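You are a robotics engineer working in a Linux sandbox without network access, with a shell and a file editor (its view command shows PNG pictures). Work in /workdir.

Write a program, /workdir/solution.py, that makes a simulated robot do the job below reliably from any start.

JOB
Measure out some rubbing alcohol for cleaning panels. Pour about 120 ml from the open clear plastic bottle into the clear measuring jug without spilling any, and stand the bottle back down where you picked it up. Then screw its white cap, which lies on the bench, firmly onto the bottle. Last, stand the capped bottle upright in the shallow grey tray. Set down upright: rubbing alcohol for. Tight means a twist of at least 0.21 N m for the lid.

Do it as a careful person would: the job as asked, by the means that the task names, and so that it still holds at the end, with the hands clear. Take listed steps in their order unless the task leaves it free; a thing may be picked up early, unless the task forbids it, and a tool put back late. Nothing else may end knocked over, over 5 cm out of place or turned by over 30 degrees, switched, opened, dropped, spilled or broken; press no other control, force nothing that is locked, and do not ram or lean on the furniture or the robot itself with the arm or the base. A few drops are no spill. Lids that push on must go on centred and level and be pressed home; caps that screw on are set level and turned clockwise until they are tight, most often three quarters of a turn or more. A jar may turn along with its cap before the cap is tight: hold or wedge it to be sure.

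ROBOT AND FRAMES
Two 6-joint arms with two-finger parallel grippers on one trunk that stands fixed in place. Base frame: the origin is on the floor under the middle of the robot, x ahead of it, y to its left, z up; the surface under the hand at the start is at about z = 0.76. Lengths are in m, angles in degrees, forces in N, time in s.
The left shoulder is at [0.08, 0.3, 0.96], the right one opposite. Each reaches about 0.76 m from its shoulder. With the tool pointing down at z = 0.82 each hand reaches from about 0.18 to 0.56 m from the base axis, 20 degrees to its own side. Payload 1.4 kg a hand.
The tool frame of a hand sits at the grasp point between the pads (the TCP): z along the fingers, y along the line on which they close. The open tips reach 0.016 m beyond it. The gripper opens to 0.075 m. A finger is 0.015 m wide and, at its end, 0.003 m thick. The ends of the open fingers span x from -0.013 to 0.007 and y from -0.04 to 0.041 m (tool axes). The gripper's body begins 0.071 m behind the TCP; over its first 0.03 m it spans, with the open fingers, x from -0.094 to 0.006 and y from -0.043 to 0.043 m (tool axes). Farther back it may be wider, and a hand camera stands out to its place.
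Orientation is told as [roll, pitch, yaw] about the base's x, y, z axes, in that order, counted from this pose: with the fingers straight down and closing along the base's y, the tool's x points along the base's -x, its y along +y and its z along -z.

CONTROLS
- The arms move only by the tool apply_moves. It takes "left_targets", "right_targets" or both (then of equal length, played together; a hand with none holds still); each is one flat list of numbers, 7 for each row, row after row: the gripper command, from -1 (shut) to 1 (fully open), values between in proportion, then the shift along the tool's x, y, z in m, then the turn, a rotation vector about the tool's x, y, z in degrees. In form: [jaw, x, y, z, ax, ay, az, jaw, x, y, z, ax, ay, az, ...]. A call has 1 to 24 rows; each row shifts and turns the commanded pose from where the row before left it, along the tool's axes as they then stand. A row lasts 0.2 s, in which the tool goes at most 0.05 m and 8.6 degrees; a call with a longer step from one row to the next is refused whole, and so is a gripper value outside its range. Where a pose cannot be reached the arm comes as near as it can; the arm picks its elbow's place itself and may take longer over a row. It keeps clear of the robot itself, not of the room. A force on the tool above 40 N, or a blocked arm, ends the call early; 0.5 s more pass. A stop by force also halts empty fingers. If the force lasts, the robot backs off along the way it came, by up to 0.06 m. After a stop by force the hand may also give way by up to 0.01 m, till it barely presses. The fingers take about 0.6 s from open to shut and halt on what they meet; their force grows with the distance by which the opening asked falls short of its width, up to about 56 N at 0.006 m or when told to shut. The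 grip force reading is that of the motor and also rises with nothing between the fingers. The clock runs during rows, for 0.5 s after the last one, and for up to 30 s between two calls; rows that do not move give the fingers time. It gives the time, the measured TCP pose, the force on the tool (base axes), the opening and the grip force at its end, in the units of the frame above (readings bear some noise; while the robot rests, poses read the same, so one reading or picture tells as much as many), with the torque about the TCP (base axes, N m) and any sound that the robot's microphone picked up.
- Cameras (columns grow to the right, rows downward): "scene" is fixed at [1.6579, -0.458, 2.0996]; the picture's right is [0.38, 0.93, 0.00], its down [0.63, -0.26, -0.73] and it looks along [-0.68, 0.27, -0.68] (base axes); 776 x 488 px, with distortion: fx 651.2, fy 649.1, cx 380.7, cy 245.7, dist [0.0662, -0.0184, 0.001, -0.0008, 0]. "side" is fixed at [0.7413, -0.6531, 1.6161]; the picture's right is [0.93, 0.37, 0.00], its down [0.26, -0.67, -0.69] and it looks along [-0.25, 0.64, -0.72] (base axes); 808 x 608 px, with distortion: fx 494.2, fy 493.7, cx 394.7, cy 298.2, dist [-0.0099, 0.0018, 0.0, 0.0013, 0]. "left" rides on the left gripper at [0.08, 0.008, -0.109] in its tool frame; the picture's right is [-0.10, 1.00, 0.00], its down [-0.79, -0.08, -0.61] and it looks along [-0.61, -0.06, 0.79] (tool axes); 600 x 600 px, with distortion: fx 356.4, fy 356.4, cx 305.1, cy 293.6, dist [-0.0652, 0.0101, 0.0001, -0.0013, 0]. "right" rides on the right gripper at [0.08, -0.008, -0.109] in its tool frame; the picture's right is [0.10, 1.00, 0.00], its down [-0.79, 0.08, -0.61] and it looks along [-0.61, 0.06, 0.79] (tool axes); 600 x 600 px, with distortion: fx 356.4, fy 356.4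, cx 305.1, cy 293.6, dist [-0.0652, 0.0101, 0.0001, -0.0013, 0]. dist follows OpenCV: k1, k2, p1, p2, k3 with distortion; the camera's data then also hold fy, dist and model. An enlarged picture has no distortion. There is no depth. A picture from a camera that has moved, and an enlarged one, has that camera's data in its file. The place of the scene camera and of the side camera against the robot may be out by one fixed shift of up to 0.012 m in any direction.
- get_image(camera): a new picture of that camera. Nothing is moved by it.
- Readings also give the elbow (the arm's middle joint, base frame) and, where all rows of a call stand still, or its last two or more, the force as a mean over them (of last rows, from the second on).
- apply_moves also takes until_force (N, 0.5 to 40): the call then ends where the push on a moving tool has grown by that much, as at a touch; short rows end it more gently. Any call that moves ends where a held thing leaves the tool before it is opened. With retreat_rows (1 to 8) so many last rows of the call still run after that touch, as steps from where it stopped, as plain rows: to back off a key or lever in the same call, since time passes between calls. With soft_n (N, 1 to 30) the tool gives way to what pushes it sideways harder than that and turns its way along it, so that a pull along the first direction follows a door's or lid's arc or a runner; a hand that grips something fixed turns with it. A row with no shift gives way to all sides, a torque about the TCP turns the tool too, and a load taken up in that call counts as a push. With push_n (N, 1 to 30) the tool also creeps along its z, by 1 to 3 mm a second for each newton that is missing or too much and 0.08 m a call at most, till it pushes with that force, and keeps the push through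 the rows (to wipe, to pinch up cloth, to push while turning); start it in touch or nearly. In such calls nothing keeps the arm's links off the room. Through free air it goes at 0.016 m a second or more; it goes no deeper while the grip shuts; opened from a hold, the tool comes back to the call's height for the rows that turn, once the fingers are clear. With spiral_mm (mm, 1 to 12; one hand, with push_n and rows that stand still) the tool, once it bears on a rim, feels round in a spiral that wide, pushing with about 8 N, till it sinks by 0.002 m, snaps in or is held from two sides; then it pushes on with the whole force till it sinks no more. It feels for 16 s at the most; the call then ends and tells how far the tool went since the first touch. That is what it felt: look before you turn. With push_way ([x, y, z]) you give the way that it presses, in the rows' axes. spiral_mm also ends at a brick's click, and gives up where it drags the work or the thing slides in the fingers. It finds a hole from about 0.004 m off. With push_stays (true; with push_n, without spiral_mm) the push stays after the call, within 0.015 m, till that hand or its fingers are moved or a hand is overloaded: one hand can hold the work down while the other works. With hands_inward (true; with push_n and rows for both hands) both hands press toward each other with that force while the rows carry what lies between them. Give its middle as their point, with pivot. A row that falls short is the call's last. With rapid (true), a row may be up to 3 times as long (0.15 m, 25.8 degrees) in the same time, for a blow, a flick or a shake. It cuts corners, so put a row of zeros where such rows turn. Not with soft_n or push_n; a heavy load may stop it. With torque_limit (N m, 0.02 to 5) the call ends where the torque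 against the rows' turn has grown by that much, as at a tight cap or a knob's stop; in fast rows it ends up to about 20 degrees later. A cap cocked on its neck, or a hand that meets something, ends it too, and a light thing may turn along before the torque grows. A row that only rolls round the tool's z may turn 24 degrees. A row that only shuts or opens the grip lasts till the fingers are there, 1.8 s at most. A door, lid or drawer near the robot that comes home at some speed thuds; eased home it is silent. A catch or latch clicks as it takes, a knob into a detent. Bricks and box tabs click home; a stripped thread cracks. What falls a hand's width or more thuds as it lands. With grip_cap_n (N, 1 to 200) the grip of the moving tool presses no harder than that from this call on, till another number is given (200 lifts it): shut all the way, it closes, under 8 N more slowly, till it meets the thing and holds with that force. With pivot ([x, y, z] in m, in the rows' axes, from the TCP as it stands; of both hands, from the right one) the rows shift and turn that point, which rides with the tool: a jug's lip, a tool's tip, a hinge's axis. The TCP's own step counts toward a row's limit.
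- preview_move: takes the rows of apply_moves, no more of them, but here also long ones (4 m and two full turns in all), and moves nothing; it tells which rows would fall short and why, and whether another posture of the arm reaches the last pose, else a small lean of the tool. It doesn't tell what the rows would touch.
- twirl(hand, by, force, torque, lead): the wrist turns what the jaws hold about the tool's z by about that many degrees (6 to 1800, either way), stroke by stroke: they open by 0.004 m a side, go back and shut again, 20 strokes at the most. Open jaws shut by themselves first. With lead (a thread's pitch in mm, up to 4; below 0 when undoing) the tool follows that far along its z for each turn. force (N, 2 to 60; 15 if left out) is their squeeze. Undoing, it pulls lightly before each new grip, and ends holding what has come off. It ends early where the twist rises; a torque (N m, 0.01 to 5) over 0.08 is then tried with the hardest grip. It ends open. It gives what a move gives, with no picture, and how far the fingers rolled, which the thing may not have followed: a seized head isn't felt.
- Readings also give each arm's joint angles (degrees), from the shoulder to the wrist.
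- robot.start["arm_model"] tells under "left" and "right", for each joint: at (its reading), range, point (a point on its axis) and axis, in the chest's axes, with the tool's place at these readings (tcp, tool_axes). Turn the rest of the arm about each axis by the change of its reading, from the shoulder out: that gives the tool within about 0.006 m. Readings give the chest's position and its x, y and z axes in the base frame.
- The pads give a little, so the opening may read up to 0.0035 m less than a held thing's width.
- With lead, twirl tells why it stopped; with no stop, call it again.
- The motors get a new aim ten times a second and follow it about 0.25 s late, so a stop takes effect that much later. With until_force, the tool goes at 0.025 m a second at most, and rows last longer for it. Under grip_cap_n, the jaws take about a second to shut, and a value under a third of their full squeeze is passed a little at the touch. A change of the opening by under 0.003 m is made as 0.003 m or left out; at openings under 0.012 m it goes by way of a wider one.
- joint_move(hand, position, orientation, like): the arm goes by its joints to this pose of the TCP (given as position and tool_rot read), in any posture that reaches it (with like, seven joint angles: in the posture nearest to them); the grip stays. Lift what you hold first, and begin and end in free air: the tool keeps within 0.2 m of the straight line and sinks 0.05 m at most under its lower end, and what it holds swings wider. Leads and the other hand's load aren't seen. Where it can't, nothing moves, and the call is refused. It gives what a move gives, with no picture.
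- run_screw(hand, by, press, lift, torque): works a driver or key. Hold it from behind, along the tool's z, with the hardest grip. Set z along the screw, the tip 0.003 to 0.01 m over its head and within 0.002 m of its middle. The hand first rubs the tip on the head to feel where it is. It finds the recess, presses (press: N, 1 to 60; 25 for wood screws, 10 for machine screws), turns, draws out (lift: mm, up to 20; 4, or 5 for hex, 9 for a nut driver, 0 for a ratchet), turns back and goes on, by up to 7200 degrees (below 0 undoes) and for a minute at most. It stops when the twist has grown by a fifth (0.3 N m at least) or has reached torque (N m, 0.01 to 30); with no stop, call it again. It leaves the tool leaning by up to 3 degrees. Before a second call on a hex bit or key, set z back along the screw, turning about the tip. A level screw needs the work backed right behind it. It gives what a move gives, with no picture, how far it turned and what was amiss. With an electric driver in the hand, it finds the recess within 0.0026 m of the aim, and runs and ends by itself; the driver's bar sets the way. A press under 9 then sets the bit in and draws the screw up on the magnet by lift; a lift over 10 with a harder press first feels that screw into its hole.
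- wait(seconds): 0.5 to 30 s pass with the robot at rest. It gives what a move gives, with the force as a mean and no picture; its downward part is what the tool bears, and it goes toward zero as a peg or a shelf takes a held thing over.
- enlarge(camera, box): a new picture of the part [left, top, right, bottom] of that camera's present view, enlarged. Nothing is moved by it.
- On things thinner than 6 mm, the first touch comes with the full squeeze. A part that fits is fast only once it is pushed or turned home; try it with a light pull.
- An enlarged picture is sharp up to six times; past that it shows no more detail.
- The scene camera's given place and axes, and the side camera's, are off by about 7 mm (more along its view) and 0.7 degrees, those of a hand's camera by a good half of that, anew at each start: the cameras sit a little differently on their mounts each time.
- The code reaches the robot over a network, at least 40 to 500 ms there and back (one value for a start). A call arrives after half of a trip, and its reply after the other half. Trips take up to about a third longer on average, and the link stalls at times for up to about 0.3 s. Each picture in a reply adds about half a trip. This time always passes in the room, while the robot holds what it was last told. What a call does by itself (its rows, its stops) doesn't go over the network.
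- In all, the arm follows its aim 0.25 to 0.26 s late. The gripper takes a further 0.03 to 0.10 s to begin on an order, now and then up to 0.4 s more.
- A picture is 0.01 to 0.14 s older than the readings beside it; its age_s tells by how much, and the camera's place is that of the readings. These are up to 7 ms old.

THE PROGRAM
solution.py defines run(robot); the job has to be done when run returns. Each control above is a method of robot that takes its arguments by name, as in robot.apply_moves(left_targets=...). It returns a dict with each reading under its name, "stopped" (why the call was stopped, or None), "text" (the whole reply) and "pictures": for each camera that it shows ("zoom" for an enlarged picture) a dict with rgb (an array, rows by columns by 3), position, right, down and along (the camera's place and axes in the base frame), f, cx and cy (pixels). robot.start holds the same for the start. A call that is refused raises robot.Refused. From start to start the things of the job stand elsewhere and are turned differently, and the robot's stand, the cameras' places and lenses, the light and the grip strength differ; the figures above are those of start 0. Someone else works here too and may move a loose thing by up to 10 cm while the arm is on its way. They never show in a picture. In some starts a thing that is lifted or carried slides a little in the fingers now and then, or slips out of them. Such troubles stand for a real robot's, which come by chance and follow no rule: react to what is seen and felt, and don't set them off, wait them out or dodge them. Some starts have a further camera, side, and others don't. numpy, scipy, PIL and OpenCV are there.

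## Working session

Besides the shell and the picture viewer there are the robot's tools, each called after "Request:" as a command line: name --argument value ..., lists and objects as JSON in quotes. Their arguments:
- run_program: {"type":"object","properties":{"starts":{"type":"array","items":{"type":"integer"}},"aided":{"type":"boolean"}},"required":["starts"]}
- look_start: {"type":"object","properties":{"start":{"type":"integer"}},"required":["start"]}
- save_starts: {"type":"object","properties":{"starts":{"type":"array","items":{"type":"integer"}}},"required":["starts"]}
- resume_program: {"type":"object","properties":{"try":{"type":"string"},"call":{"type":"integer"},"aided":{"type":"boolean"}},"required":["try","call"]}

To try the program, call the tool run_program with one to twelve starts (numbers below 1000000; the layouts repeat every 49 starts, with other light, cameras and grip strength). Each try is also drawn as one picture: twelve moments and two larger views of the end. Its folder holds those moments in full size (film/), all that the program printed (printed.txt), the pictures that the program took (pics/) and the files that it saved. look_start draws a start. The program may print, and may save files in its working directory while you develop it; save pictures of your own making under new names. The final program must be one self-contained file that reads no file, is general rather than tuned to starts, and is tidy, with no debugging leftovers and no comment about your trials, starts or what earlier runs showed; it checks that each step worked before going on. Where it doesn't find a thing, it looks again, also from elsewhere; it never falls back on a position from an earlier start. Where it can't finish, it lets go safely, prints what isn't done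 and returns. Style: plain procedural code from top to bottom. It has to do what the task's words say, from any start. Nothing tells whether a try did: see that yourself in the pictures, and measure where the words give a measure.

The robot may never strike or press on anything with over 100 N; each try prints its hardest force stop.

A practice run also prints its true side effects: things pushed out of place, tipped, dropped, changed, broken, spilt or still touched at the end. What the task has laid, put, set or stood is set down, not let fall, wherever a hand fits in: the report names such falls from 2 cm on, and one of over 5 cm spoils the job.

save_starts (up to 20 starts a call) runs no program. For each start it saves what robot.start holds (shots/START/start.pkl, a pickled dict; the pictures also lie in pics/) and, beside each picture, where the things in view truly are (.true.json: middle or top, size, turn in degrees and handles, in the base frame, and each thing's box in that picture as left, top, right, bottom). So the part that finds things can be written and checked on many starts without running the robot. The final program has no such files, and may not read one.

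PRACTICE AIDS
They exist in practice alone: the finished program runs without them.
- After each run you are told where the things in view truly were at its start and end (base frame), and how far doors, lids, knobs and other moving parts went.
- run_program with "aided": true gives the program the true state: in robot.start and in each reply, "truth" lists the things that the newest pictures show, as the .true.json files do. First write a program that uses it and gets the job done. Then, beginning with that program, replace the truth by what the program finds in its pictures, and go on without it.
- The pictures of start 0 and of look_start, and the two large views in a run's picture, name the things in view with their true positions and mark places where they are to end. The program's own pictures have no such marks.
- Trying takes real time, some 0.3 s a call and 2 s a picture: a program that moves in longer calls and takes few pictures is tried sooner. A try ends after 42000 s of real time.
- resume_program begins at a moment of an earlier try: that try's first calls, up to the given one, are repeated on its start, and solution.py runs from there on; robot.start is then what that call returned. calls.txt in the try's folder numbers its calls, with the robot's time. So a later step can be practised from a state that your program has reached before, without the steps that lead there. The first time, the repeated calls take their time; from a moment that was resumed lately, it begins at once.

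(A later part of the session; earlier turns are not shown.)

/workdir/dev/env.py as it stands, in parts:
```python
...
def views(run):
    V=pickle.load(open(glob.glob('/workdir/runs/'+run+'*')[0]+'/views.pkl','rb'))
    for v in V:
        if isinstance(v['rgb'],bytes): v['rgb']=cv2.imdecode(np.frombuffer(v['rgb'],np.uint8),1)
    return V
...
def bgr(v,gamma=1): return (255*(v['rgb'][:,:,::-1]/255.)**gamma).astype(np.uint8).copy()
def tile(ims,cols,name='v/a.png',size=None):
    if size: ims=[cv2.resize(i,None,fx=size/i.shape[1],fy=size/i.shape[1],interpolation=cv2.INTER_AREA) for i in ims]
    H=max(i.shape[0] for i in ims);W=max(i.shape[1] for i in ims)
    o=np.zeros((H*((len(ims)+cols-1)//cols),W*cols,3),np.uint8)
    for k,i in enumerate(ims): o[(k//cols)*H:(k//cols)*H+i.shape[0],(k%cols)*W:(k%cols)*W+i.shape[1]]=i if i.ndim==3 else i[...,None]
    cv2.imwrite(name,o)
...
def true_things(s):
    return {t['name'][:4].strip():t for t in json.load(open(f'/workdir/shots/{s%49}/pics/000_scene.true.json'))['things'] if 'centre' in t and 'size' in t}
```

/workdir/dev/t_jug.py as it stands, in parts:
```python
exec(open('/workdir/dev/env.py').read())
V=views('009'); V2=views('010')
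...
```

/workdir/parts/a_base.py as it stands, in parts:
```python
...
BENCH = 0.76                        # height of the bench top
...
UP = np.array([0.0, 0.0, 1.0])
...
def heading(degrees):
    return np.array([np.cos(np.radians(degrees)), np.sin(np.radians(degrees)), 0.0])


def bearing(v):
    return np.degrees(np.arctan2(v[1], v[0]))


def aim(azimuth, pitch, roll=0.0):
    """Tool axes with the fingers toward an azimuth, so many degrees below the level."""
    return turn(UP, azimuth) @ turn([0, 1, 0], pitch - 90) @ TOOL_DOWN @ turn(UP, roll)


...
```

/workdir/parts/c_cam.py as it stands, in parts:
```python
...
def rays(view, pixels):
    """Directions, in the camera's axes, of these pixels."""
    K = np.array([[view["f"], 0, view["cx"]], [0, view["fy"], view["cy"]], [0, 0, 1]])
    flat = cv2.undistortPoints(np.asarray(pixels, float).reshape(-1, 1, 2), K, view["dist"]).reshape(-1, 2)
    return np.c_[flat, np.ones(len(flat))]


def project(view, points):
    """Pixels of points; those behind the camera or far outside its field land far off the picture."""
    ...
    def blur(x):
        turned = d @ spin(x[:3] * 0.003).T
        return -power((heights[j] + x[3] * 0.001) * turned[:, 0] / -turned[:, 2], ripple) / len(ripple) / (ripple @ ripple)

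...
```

View /workdir/v/a.png

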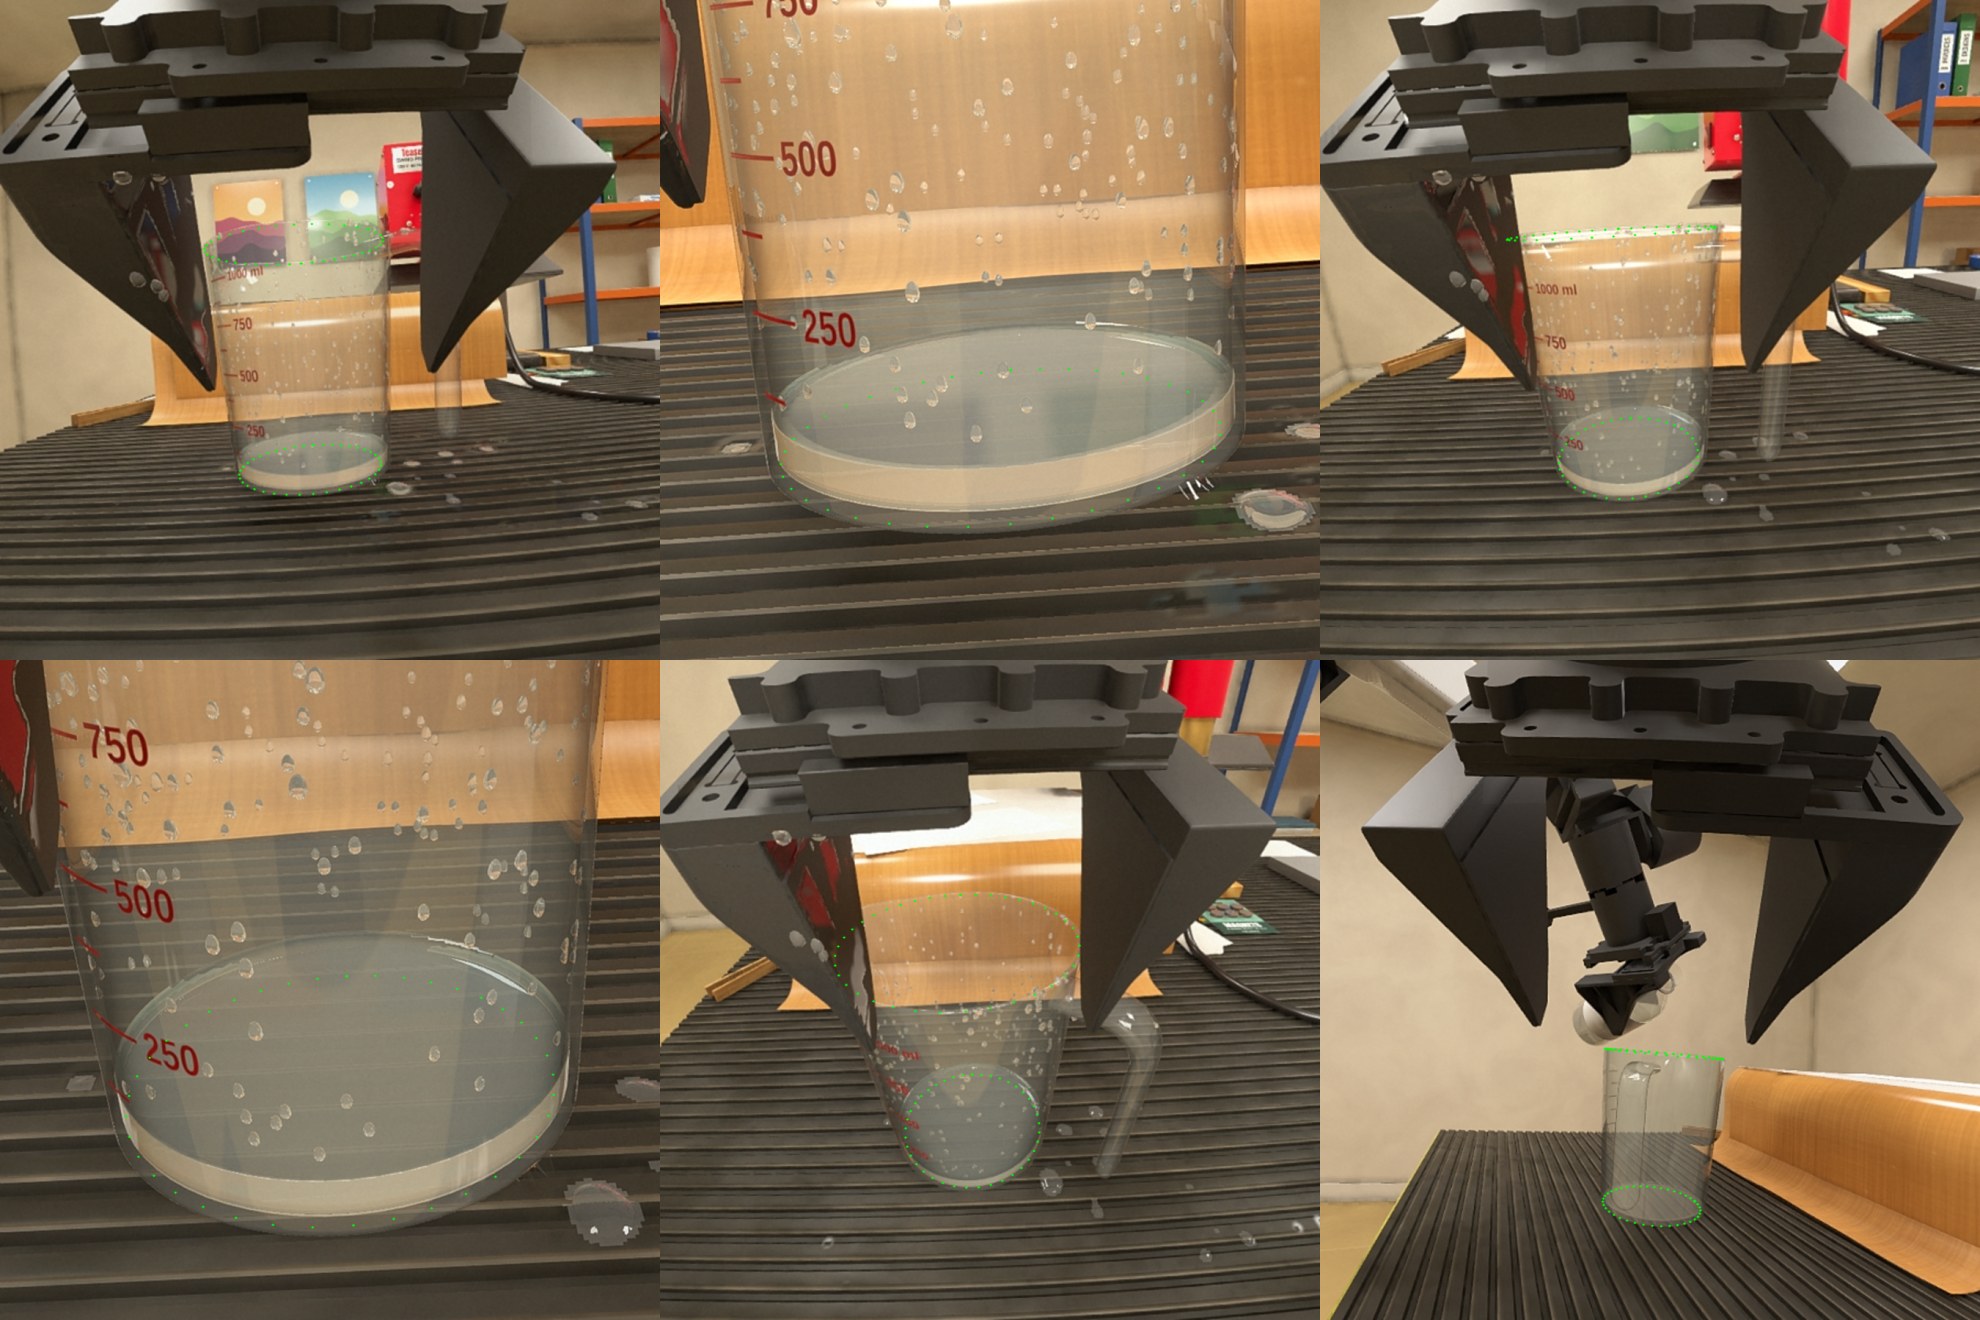

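```bash
cd /workdir && cat > dev/t_jug2.py <<'EOF'
exec(open('/workdir/dev/env.py').read())
V=views('009'); V2=views('010')
j=np.array([.569,.324,BENCH])-0.016*heading(-126)
def up(u): return 599-np.array(u,float)
def samp(im,uv): return cv2.remap(im,uv[...,0].astype(np.float32),uv[...,1].astype(np.float32),cv2.INTER_CUBIC)
# silhouette fit on zoom views: unknown centre xy, r0, slope
def sil(v,c,z,r,side):
    d=v['C']-c; D=np.hypot(*d[:2]); a=np.arctan2(d[1],d[0])+side*np.arccos(r/D)
    return np.c_[c[0]+r*np.cos(a),c[1]+r*np.sin(a),BENCH+z]
ims=[]
for v in (V[33],V[31],V[32],V2[11],V[13]):
    az=bearing(v['C']-j); th=np.radians(az+np.linspace(-85,85,400)); z=np.linspace(.15 if v is V[32] else .09,-.01,801 if v is V[32] else 1001)
    r=.0475+z*(.058-.0475)/.145
    P=np.stack([j[0]+r[:,None]*np.cos(th),j[1]+r[:,None]*np.sin(th),BENCH+z[:,None]+0*th],-1)
    im=samp(bgr(v,.8),project(v,P))
    for k in range(0,150,5 if v is not V[32] else 10):
        y=int(round((z[0]-k/1000)/(z[0]-z[1]))); cv2.line(im,(180,y),(200,y),(0,255,0)); cv2.putText(im,str(k),(203,y+4),0,.4,(0,255,0))
    ims.append(im)
tile(ims,5)
EOF
python3 dev/t_jug2.py
```

```text
(no output)
```

View /workdir/v/a.png

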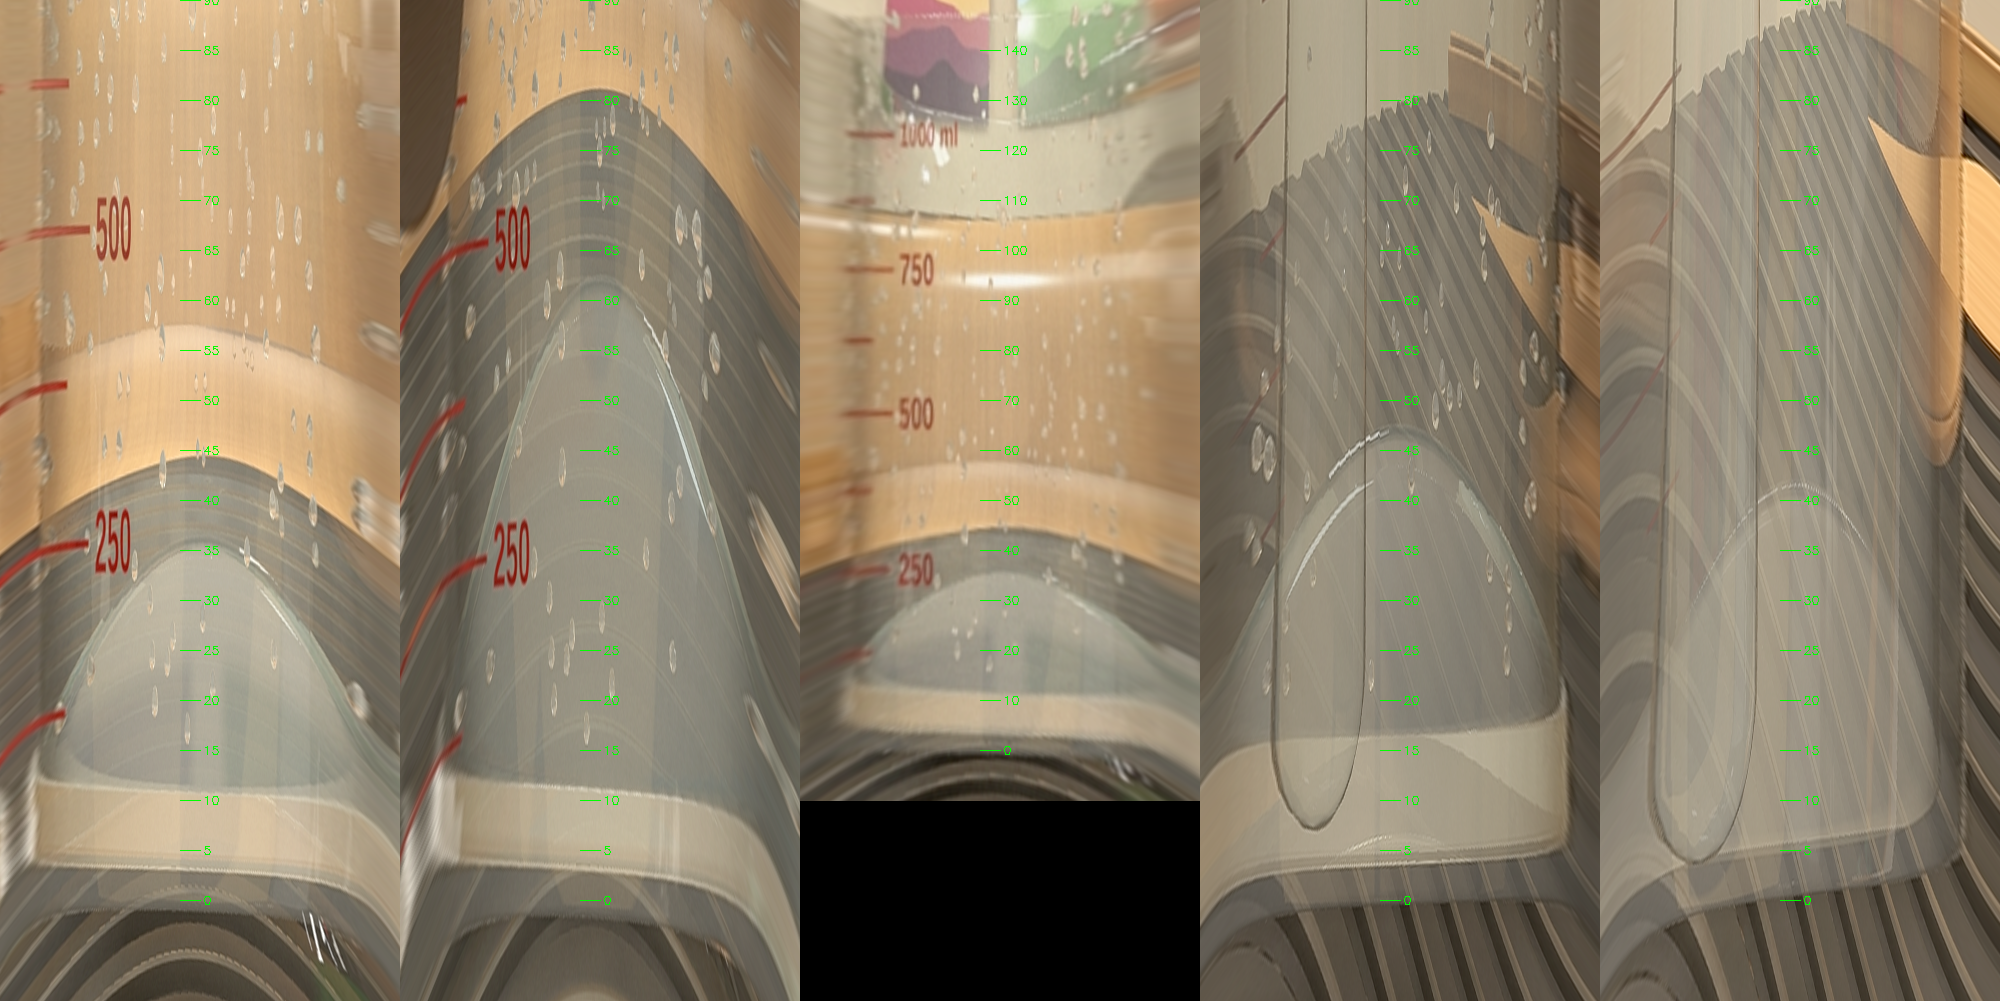

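```bash
cd /workdir && cat > dev/t_jug3.py <<'EOF'
exec(open('/workdir/dev/env.py').read())
V=views('009'); V2=views('010')
j=np.array([.569,.324,BENCH])-0.016*heading(-126)
def samp(im,uv): return cv2.remap(im,uv[...,0].astype(np.float32),uv[...,1].astype(np.float32),cv2.INTER_CUBIC)
def hit(v,uv,z):
    d=rays(v,uv)@v['A'].T; return v['C']+d*((z-v['C'][2])/d[:,2])[:,None]
def fitc(P):
    r=least_squares(lambda x:np.hypot(*(P[:,:2]-x[:2]).T)-x[2],[*j[:2],.047],loss='soft_l1',f_scale=.0002); return r.x,np.median(np.abs(r.fun))
for v,ztop in ((V[33],.0113),(V[31],.0113),(V2[11],.0165)):
    g=cv2.GaussianBlur(v['rgb'].astype(np.float32)[...,0],(0,0),1)
    az=bearing(v['C']-j); th=np.radians(az+np.linspace(-72,72,100)); pts=[]
    for z0,sg in ((.0035,1),(ztop,-1)):
        z=z0+np.linspace(-.003,.003,121); r=.0475+0*z
        P=np.stack([j[0]+r[:,None]*np.cos(th),j[1]+r[:,None]*np.sin(th),BENCH+z[:,None]+0*th],-1); uv=project(v,P)
        s=samp(g,uv); k=(sg*(s[4:]-s[:-4])).argmax(0)+2; pts.append(uv[k,np.arange(100)])
    for zb in (.003,.004):
        c,e=fitc(hit(v,pts[0],BENCH+zb))
        def f(x):
            return np.hypot(*(hit(v,pts[1],BENCH+x[0])[:,:2]-c[:2]).T)-(c[2]+.0735*(x[0]-zb))
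        zt=least_squares(f,[ztop],loss='soft_l1',f_scale=.0002).x[0]
        print(zb,c,e,'depth',zt-zb)
    if v is V2[11]: continue
    # ticks on the cone
    az=bearing(v['C']-c[:3]); th=np.radians(az+np.linspace(-75,-45,60)); z=np.arange(.01,.10,.0001); r=c[2]+.002+.0735*(z-zb)
    P=np.stack([c[0]+r[:,None]*np.cos(th),c[1]+r[:,None]*np.sin(th),BENCH+z[:,None]+0*th],-1)
    im=samp(v['rgb'],project(v,P)).astype(float); red=np.log(im[...,0]+5)-np.log(im[...,1]+5)
    for cols in (slice(10,20),slice(20,30),slice(30,40)):
        pr=red[:,cols].mean(1); pr-=cv2.blur(pr[:,None],(1,61))[:,0]
        from scipy.signal import find_peaks
        print('  ticks',(z[find_peaks(pr,height=.15,distance=60)[0]]-zb)*1000)
EOF
python3 dev/t_jug3.py
```

```text
0.003 [0.5796 0.3357 0.0491] 5.7190139542681595e-05 depth 0.008118577912581058
0.004 [0.5765 0.3355 0.0485] 5.6595343104003104e-05 depth 0.008024992771517445
  ticks []
  ticks [16.6 32.9 48.6]
  ticks [16.7 33.  48.7 63.8 77.8 92. ]
0.003 [0.5788 0.3361 0.0483] 0.00014043004150980296 depth 0.008440904742839608
0.004 [0.5772 0.336  0.048 ] 0.0001396976425539105 depth 0.008384467808019895
  ticks [89.6]
  ticks [15.7 32.3 48.4 63.7]
  ticks [16.3 32.7 48.6 63.9]
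0.003 [0.5779 0.3392 0.0484] 4.685771478648432e-05 depth 0.013176716561605961
0.004 [0.5769 0.3367 0.0481] 4.6528447777263726e-05 depth 0.013088169008821662
```

```bash
cd /workdir
cat > dev/t_bot.py <<'EOF'
exec(open('/workdir/dev/env.py').read())
V=views('009'); V2=views('010')
def samp(im,uv): return cv2.remap(im,uv[...,0].astype(np.float32),uv[...,1].astype(np.float32),cv2.INTER_CUBIC)
ims=[]
for v,b in ((V[26],[.475,.085,BENCH]),(V[9],[.474,.085,BENCH]),(V[27],[.475,.085,BENCH]),(V[8],[.474,.085,BENCH])):
    b=np.array(b); s=np.cross(UP,heading(bearing(b-v['C'])))
    u=np.arange(.045,-.045,-.0002); z=np.arange(.17,-.015,-.0002)
    P=b+u[None,:,None]*s+z[:,None,None]*UP
    im=samp(bgr(v),project(v,P))
    for k in range(0,170,10):
        y=int(round((z[0]-k/1000)/.0002)); cv2.line(im,(0,y),(20,y),(0,255,0)); cv2.putText(im,str(k),(23,y+4),0,.4,(0,255,0))
    for k in range(-40,41,10):
        x=int(round((.045-k/1000)/.0002)); cv2.line(im,(x,0),(x,25),(0,255,0))
    print(v['C']-b); ims.append(im)
tile(ims,4)
EOF
python3 dev/t_bot.py
```

```text
[-0.1658  0.091   0.0469]
[-0.1678  0.0943  0.0387]
[-0.1702  0.0953  0.2564]
[-0.1721  0.0971  0.1749]
```

View /workdir/v/a.png

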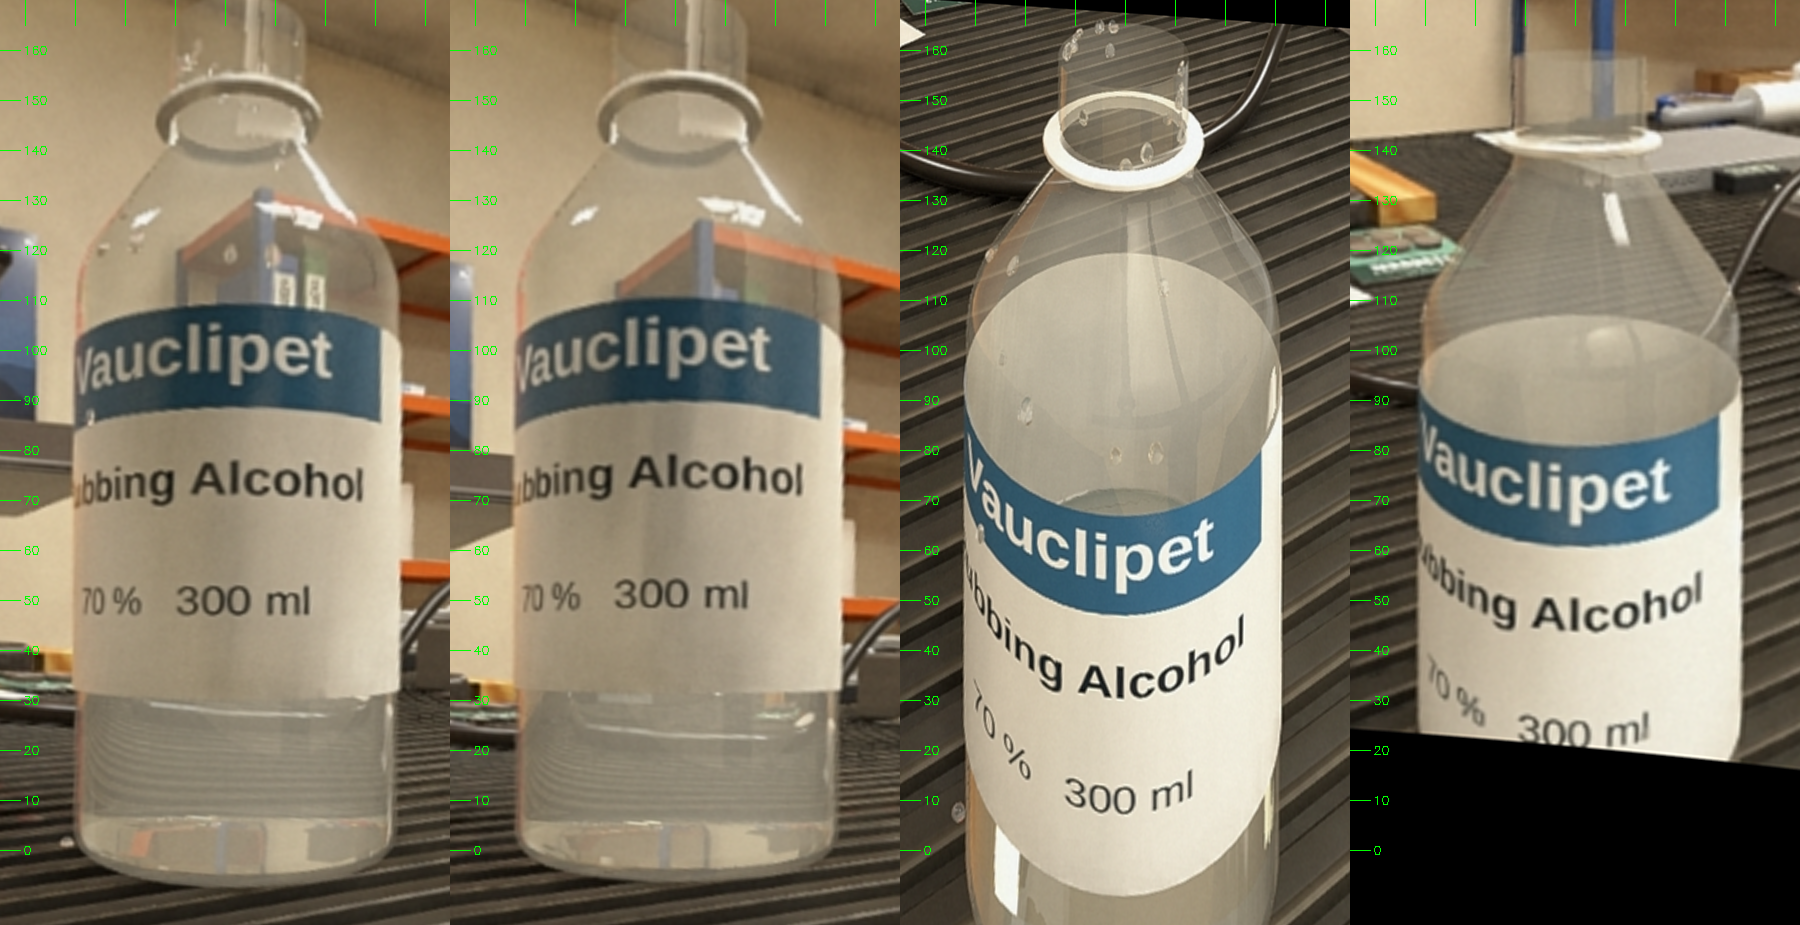

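```bash
cd /workdir
cat > dev/t_two.py <<'EOF'
exec(open('/workdir/dev/env.py').read())
from scipy.spatial import cKDTree
def cloud(gap):
    poly=np.array([(.007,.016),(-.008,.016),(-.055,-.033),(-.094,-.055),(-.094,-.072),(.007,-.072)],np.float32)
    P=[]
    for x in np.arange(-.094,.0071,.002):
        for z in np.arange(-.072,.0161,.002):
            if cv2.pointPolygonTest(poly*1000,(float(x*1000),float(z*1000)),True)>=-0.1:
                t=np.interp(-z,[-.016,.02,.06],[.003,.010,.028])
                for y in np.linspace(0,t,max(2,int(t/.003))):
                    P+=[(x,gap/2+y,z),(x,-gap/2-y,z)]
    for x in np.arange(-.094,.0071,.003):
        for y in np.arange(-.043,.0431,.003):
            for z in (-.066,-.078,-.09): P.append((x,y,z))
    return np.array(P)
H=cloud(.06); C=cloud(.041)
prof=lambda z: np.interp(z,[0,.108,.138,.14,.164,.165],[.031,.031,.013,.016,.016,0])
for p,h,d in ((22,.072,.006),(22,.066,0),(22,.066,-.005),(26,.056,0),(26,.056,-.005),(15,.083,0),(30,.046,-.006)):
    W=np.array([d,0,h])+H@aim(0,p).T; T=cKDTree(W)
    body=W[np.abs(W[:,1])<.028]
    print('p',p,'h',h,'d',d,'top %.3f'%W[:,2].max(),'body to bottle %.3f'%(np.hypot(body[:,0],body[:,1])-prof(body[:,2]))[body[:,2]<.165].min())
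    for cp in (90,70):
        print('   ',cp,np.array([T.query(np.array([0,0,.164])+C@aim(a,cp).T)[0].min() for a in range(0,181,15)]).round(3)*1000)
EOF
python3 dev/t_two.py; python3 dev/vw.py 010 2 900 13 10
```

```text
p 22 h 0.072 d 0.006 top 0.193 body to bottle 0.013
    90 [4. 2. 1. 0. 0. 0. 0. 0. 0. 0. 0. 0. 0.]
    70 [0. 1. 1. 0. 0. 0. 0. 0. 0. 0. 0. 1. 0.]
p 22 h 0.066 d 0 top 0.187 body to bottle 0.016
    90 [9. 5. 6. 1. 1. 0. 0. 0. 0. 0. 0. 0. 0.]
    70 [6. 4. 1. 1. 0. 0. 0. 0. 1. 1. 1. 1. 2.]
p 22 h 0.066 d -0.005 top 0.187 body to bottle 0.021
    90 [13.  9.  8.  6.  3.  1.  0.  0.  1.  1.  1.  0.  1.]
    70 [11.  6.  6.  2.  1.  0.  1.  1.  1.  1.  1.  2.  3.]
p 26 h 0.056 d 0 top 0.180 body to bottle 0.005
    90 [4. 5. 1. 1. 0. 0. 0. 0. 0. 0. 0. 0. 0.]
    70 [3. 3. 1. 1. 0. 1. 0. 0. 1. 1. 0. 1. 1.]
p 26 h 0.056 d -0.005 top 0.180 body to bottle 0.010
    90 [8. 6. 4. 1. 0. 0. 0. 0. 0. 0. 0. 0. 1.]
    70 [7. 5. 2. 1. 1. 1. 0. 0. 0. 1. 0. 1. 3.]
p 15 h 0.083 d 0 top 0.197 body to bottle 0.031
    90 [13. 11.  9.  9.  7.  3.  0.  0.  0.  0.  0.  0.  0.]
    70 [13.  5.  7.  3.  2.  1.  2.  3.  0.  1.  1.  3.  2.]
p 30 h 0.046 d -0.006 top 0.172 body to bottle 0.000
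    90 [5. 4. 1. 1. 1. 0. 1. 0. 0. 0. 0. 1. 0.]
    70 [6. 4. 1. 1. 0. 1. 0. 0. 0. 0. 1. 1. 1.]
```

View /workdir/v/a.png

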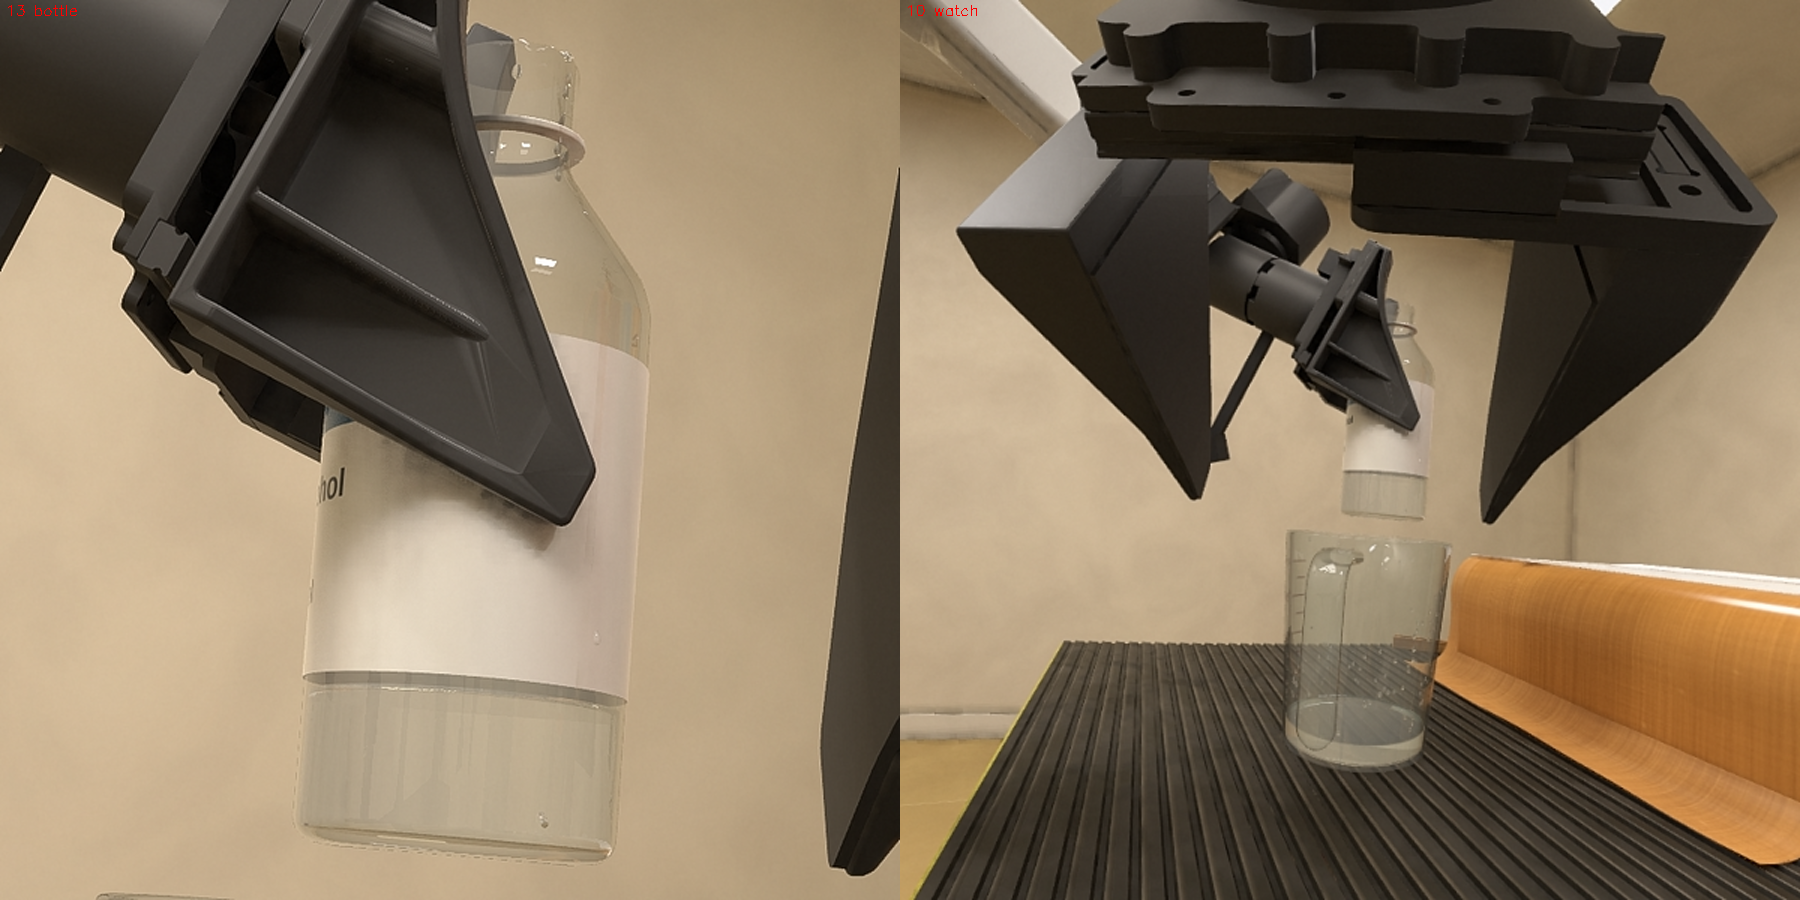

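```bash
cd /workdir && cat >> dev/t_two.py <<'EOF'
print('---')
for p,h,d in ((22,.066,-.004),(15,.083,-.004),(15,.083,.002)):
    W=np.array([d,0,h])+H@aim(0,p).T; T=cKDTree(W); print(p,h,d)
    for cp in (120,105,90,75,60,45,30,15):
        tip=.150+ .016*np.sin(np.radians(cp))-.002
        c=np.array([0,0,.152])
        print('   ',cp,np.array([T.query(c+(C-[0,0,.011])@aim(a,cp).T)[0].min() for a in range(0,181,15)]).round(3)*1000)
for s in range(49):
    t=true_things(s); f=lambda n:np.array(t[n]['centre'][:2]); D=lambda p:'(%.2f,%.2f) L%.2f R%.2f'%(*p,np.hypot(*(p-[.06,.3])),np.hypot(*(p-[.06,-.3])))
    print(s,'b',D(f('rubb')),'c',D(f('lid')),'j',f('meas').round(2),int(t['meas']['yaw']),'t',f('tray').round(2),int(t['tray']['yaw']))
EOF
python3 dev/t_two.py | sed -n '/---/,$p'
```

```text
---
22 0.066 -0.004
    120 [11. 10.  9.  7.  3.  0.  0.  0.  0.  0.  0.  0.  0.]
    105 [12.  9.  8.  7.  3.  0.  0.  0.  0.  0.  0.  0.  0.]
    90 [12.  8.  7.  5.  2.  0.  0.  1.  0.  0.  0.  1.  0.]
    75 [8. 5. 4. 1. 1. 1. 0. 1. 1. 1. 1. 1. 2.]
    60 [1. 2. 1. 0. 1. 0. 0. 1. 1. 1. 3. 7. 7.]
    45 [ 0.  0.  0.  0.  1.  0.  1.  0.  3.  5.  9.  9. 10.]
    30 [ 0.  0.  0.  0.  0.  0.  0.  0.  2.  7. 10. 10. 11.]
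    15 [ 0.  0.  0.  0.  0.  0.  0.  0.  2.  7. 10. 10. 13.]
15 0.083 -0.004
    120 [16. 13. 13. 12.  9.  4.  0.  0.  0.  0.  0.  0.  0.]
    105 [16. 13. 13. 12. 10.  5.  0.  0.  0.  0.  0.  0.  0.]
    90 [16. 13. 12. 11. 10.  7.  1.  0.  1.  0.  0.  0.  0.]
    75 [16.  9.  8.  6.  4.  5.  3.  6.  2.  1.  2.  5.  3.]
    60 [ 5.  1.  1.  1.  0.  0.  1.  4.  9.  9. 12. 11. 15.]
    45 [ 0.  0.  0.  0.  0.  0.  0.  4.  9. 12. 13. 13. 16.]
    30 [ 0.  0.  0.  0.  0.  0.  0.  3.  9. 12. 13. 14. 17.]
    15 [ 1.  0.  0.  0.  0.  0.  0.  2.  8. 11. 13. 14. 17.]
15 0.083 0.002
    120 [12. 10. 10.  8.  4.  0.  0.  0.  0.  0.  0.  0.  0.]
    105 [11. 10. 10.  8.  5.  0.  0.  0.  0.  0.  0.  0.  0.]
    90 [12.  9.  7.  7.  5.  1.  0.  0.  0.  0.  0.  0.  0.]
    75 [11.  3.  5.  1.  0.  1.  1.  1.  0.  1.  0.  1.  1.]
    60 [1. 1. 0. 1. 1. 0. 1. 1. 3. 4. 7. 7. 9.]
    45 [ 0.  0.  0.  0.  0.  0.  0.  0.  5.  8. 10. 10. 11.]
    30 [ 0.  0.  0.  0.  0.  0.  0.  0.  3.  7. 10. 10. 12.]
    15 [ 1.  0.  0.  0.  0.  0.  0.  0.  2.  7.  9. 10. 13.]
0 b (0.47,0.09) L0.47 R0.57 c (0.48,-0.03) L0.53 R0.50 j [0.57 0.32] -126 t [ 0.5  -0.27] -90
1 b (0.60,-0.03) L0.64 R0.61 c (0.48,-0.03) L0.53 R0.50 j [0.52 0.32] 162 t [ 0.49 -0.36] 6
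2 b (0.53,-0.09) L0.61 R0.52 c (0.43,0.02) L0.46 R0.49 j [0.47 0.2 ] -2 t [ 0.45 -0.32] 12
3 b (0.45,0.02) L0.48 R0.51 c (0.48,-0.08) L0.57 R0.47 j [0.51 0.26] -153 t [ 0.47 -0.3 ] -103
4 b (0.57,-0.14) L0.67 R0.54 c (0.48,0.02) L0.50 R0.53 j [0.51 0.18] 39 t [ 0.46 -0.58] -85
5 b (0.53,-0.10) L0.62 R0.51 c (0.43,-0.03) L0.50 R0.46 j [0.46 0.26] 151 t [ 0.42 -0.34] 98
6 b (0.50,-0.15) L0.63 R0.46 c (0.38,-0.08) L0.50 R0.39 j [0.46 0.15] -109 t [ 0.38 -0.45] -162
7 b (0.43,0.16) L0.40 R0.59 c (0.43,-0.03) L0.50 R0.46 j [0.51 0.43] 2 t [ 0.4  -0.27] 84
8 b (0.57,-0.03) L0.61 R0.58 c (0.53,0.17) L0.49 R0.66 j [0.52 0.31] 0 t [ 0.62 -0.28] -92
9 b (0.49,0.15) L0.45 R0.62 c (0.38,0.02) L0.43 R0.45 j [0.52 0.45] 68 t [ 0.36 -0.26] -79
10 b (0.55,-0.11) L0.64 R0.53 c (0.43,-0.03) L0.50 R0.46 j [0.41 0.13] -87 t [ 0.44 -0.41] 170
11 b (0.65,-0.09) L0.71 R0.63 c (0.58,-0.08) L0.64 R0.56 j [0.58 0.27] -50 t [ 0.58 -0.34] 106
12 b (0.53,-0.15) L0.65 R0.50 c (0.48,-0.03) L0.53 R0.50 j [0.46 0.12] -105 t [ 0.48 -0.45] -3
13 b (0.49,-0.11) L0.60 R0.47 c (0.43,0.02) L0.46 R0.49 j [0.49 0.2 ] -114 t [ 0.5  -0.44] 179
14 b (0.50,0.03) L0.52 R0.55 c (0.43,-0.03) L0.50 R0.46 j [0.43 0.29] 147 t [ 0.47 -0.32] -93
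15 b (0.53,0.07) L0.52 R0.60 c (0.43,0.02) L0.46 R0.49 j [0.5 0.4] -107 t [ 0.43 -0.17] 92
16 b (0.49,0.15) L0.46 R0.62 c (0.48,-0.08) L0.57 R0.47 j [0.5  0.32] -179 t [ 0.46 -0.38] 83
17 b (0.54,-0.02) L0.57 R0.55 c (0.43,-0.03) L0.50 R0.46 j [0.48 0.23] 102 t [ 0.42 -0.29] -72
18 b (0.46,-0.06) L0.54 R0.47 c (0.43,0.02) L0.46 R0.49 j [0.4  0.16] -68 t [ 0.42 -0.3 ] 97
19 b (0.47,-0.28) L0.71 R0.41 c (0.38,-0.08) L0.50 R0.39 j [0.39 0.13] 44 t [ 0.45 -0.53] 97
20 b (0.51,-0.19) L0.66 R0.46 c (0.48,-0.03) L0.53 R0.50 j [0.45 0.16] -154 t [ 0.45 -0.57] 79
21 b (0.55,-0.19) L0.70 R0.50 c (0.43,-0.08) L0.53 R0.43 j [0.51 0.2 ] -162 t [ 0.44 -0.5 ] 0
22 b (0.45,0.03) L0.48 R0.51 c (0.38,0.02) L0.43 R0.45 j [0.36 0.22] -176 t [ 0.42 -0.3 ] 94
23 b (0.55,-0.01) L0.58 R0.57 c (0.43,-0.03) L0.50 R0.46 j [0.43 0.21] -93 t [ 0.44 -0.5 ] -90
24 b (0.51,-0.08) L0.59 R0.50 c (0.38,0.02) L0.43 R0.45 j [0.4  0.18] -28 t [ 0.39 -0.36] -57
25 b (0.51,0.04) L0.52 R0.56 c (0.43,-0.08) L0.53 R0.43 j [0.48 0.4 ] -152 t [ 0.42 -0.3 ] -176
26 b (0.54,-0.14) L0.65 R0.50 c (0.48,-0.03) L0.53 R0.50 j [0.52 0.14] 134 t [ 0.46 -0.56] -103
27 b (0.45,0.11) L0.43 R0.57 c (0.43,-0.03) L0.50 R0.46 j [0.52 0.3 ] -21 t [ 0.46 -0.32] 84
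28 b (0.48,0.10) L0.46 R0.58 c (0.48,-0.03) L0.53 R0.50 j [0.52 0.4 ] 74 t [ 0.48 -0.3 ] 95
29 b (0.38,-0.11) L0.52 R0.38 c (0.38,-0.03) L0.46 R0.42 j [0.44 0.2 ] -104 t [ 0.46 -0.47] 17
30 b (0.61,-0.12) L0.69 R0.58 c (0.48,-0.08) L0.57 R0.47 j [0.6 0.2] 92 t [ 0.48 -0.36] -94
31 b (0.55,0.04) L0.55 R0.60 c (0.43,0.02) L0.46 R0.49 j [0.42 0.45] 156 t [ 0.44 -0.33] 97
32 b (0.42,-0.10) L0.54 R0.41 c (0.43,-0.03) L0.50 R0.46 j [0.49 0.18] -109 t [ 0.44 -0.55] 93
33 b (0.52,-0.10) L0.61 R0.50 c (0.48,-0.03) L0.53 R0.50 j [0.56 0.3 ] 108 t [ 0.49 -0.32] 174
34 b (0.60,-0.07) L0.65 R0.59 c (0.53,0.07) L0.52 R0.60 j [0.51 0.25] 146 t [ 0.54 -0.38] -5
35 b (0.52,-0.20) L0.68 R0.47 c (0.48,-0.03) L0.53 R0.50 j [0.58 0.02] -93 t [ 0.47 -0.44] 91
36 b (0.48,0.03) L0.50 R0.53 c (0.38,-0.03) L0.46 R0.42 j [0.45 0.23] -60 t [ 0.38 -0.44] -87
37 b (0.48,-0.01) L0.52 R0.51 c (0.43,-0.08) L0.53 R0.43 j [0.54 0.35] -106 t [ 0.43 -0.46] -178
38 b (0.53,0.01) L0.55 R0.56 c (0.43,-0.08) L0.53 R0.43 j [0.47 0.29] -160 t [ 0.42 -0.31] 177
39 b (0.52,-0.04) L0.58 R0.53 c (0.43,0.02) L0.46 R0.49 j [0.47 0.19] -97 t [ 0.4  -0.42] 90
40 b (0.52,0.04) L0.53 R0.57 c (0.43,0.02) L0.46 R0.49 j [0.45 0.19] 81 t [ 0.42 -0.15] 175
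41 b (0.53,-0.16) L0.66 R0.49 c (0.43,0.02) L0.46 R0.49 j [0.44 0.15] -28 t [ 0.5  -0.45] 172
42 b (0.52,0.14) L0.49 R0.63 c (0.43,-0.03) L0.50 R0.46 j [0.54 0.36] 174 t [ 0.44 -0.39] 73
43 b (0.47,-0.19) L0.64 R0.43 c (0.43,-0.08) L0.53 R0.43 j [0.52 0.23] 32 t [ 0.56 -0.52] 69
44 b (0.50,0.10) L0.48 R0.59 c (0.48,-0.03) L0.53 R0.50 j [0.55 0.3 ] 80 t [ 0.48 -0.3 ] -117
45 b (0.46,-0.14) L0.60 R0.43 c (0.43,-0.03) L0.50 R0.46 j [0.51 0.16] -1 t [ 0.43 -0.46] 90
46 b (0.56,0.07) L0.55 R0.62 c (0.43,-0.03) L0.50 R0.46 j [0.42 0.23] -94 t [ 0.43 -0.27] -71
47 b (0.56,-0.14) L0.67 R0.53 c (0.48,-0.03) L0.53 R0.50 j [0.5  0.21] 37 t [ 0.48 -0.38] -170
48 b (0.43,0.03) L0.46 R0.50 c (0.48,-0.08) L0.57 R0.47 j [0.54 0.3 ] 7 t [ 0.46 -0.4 ] -107
```

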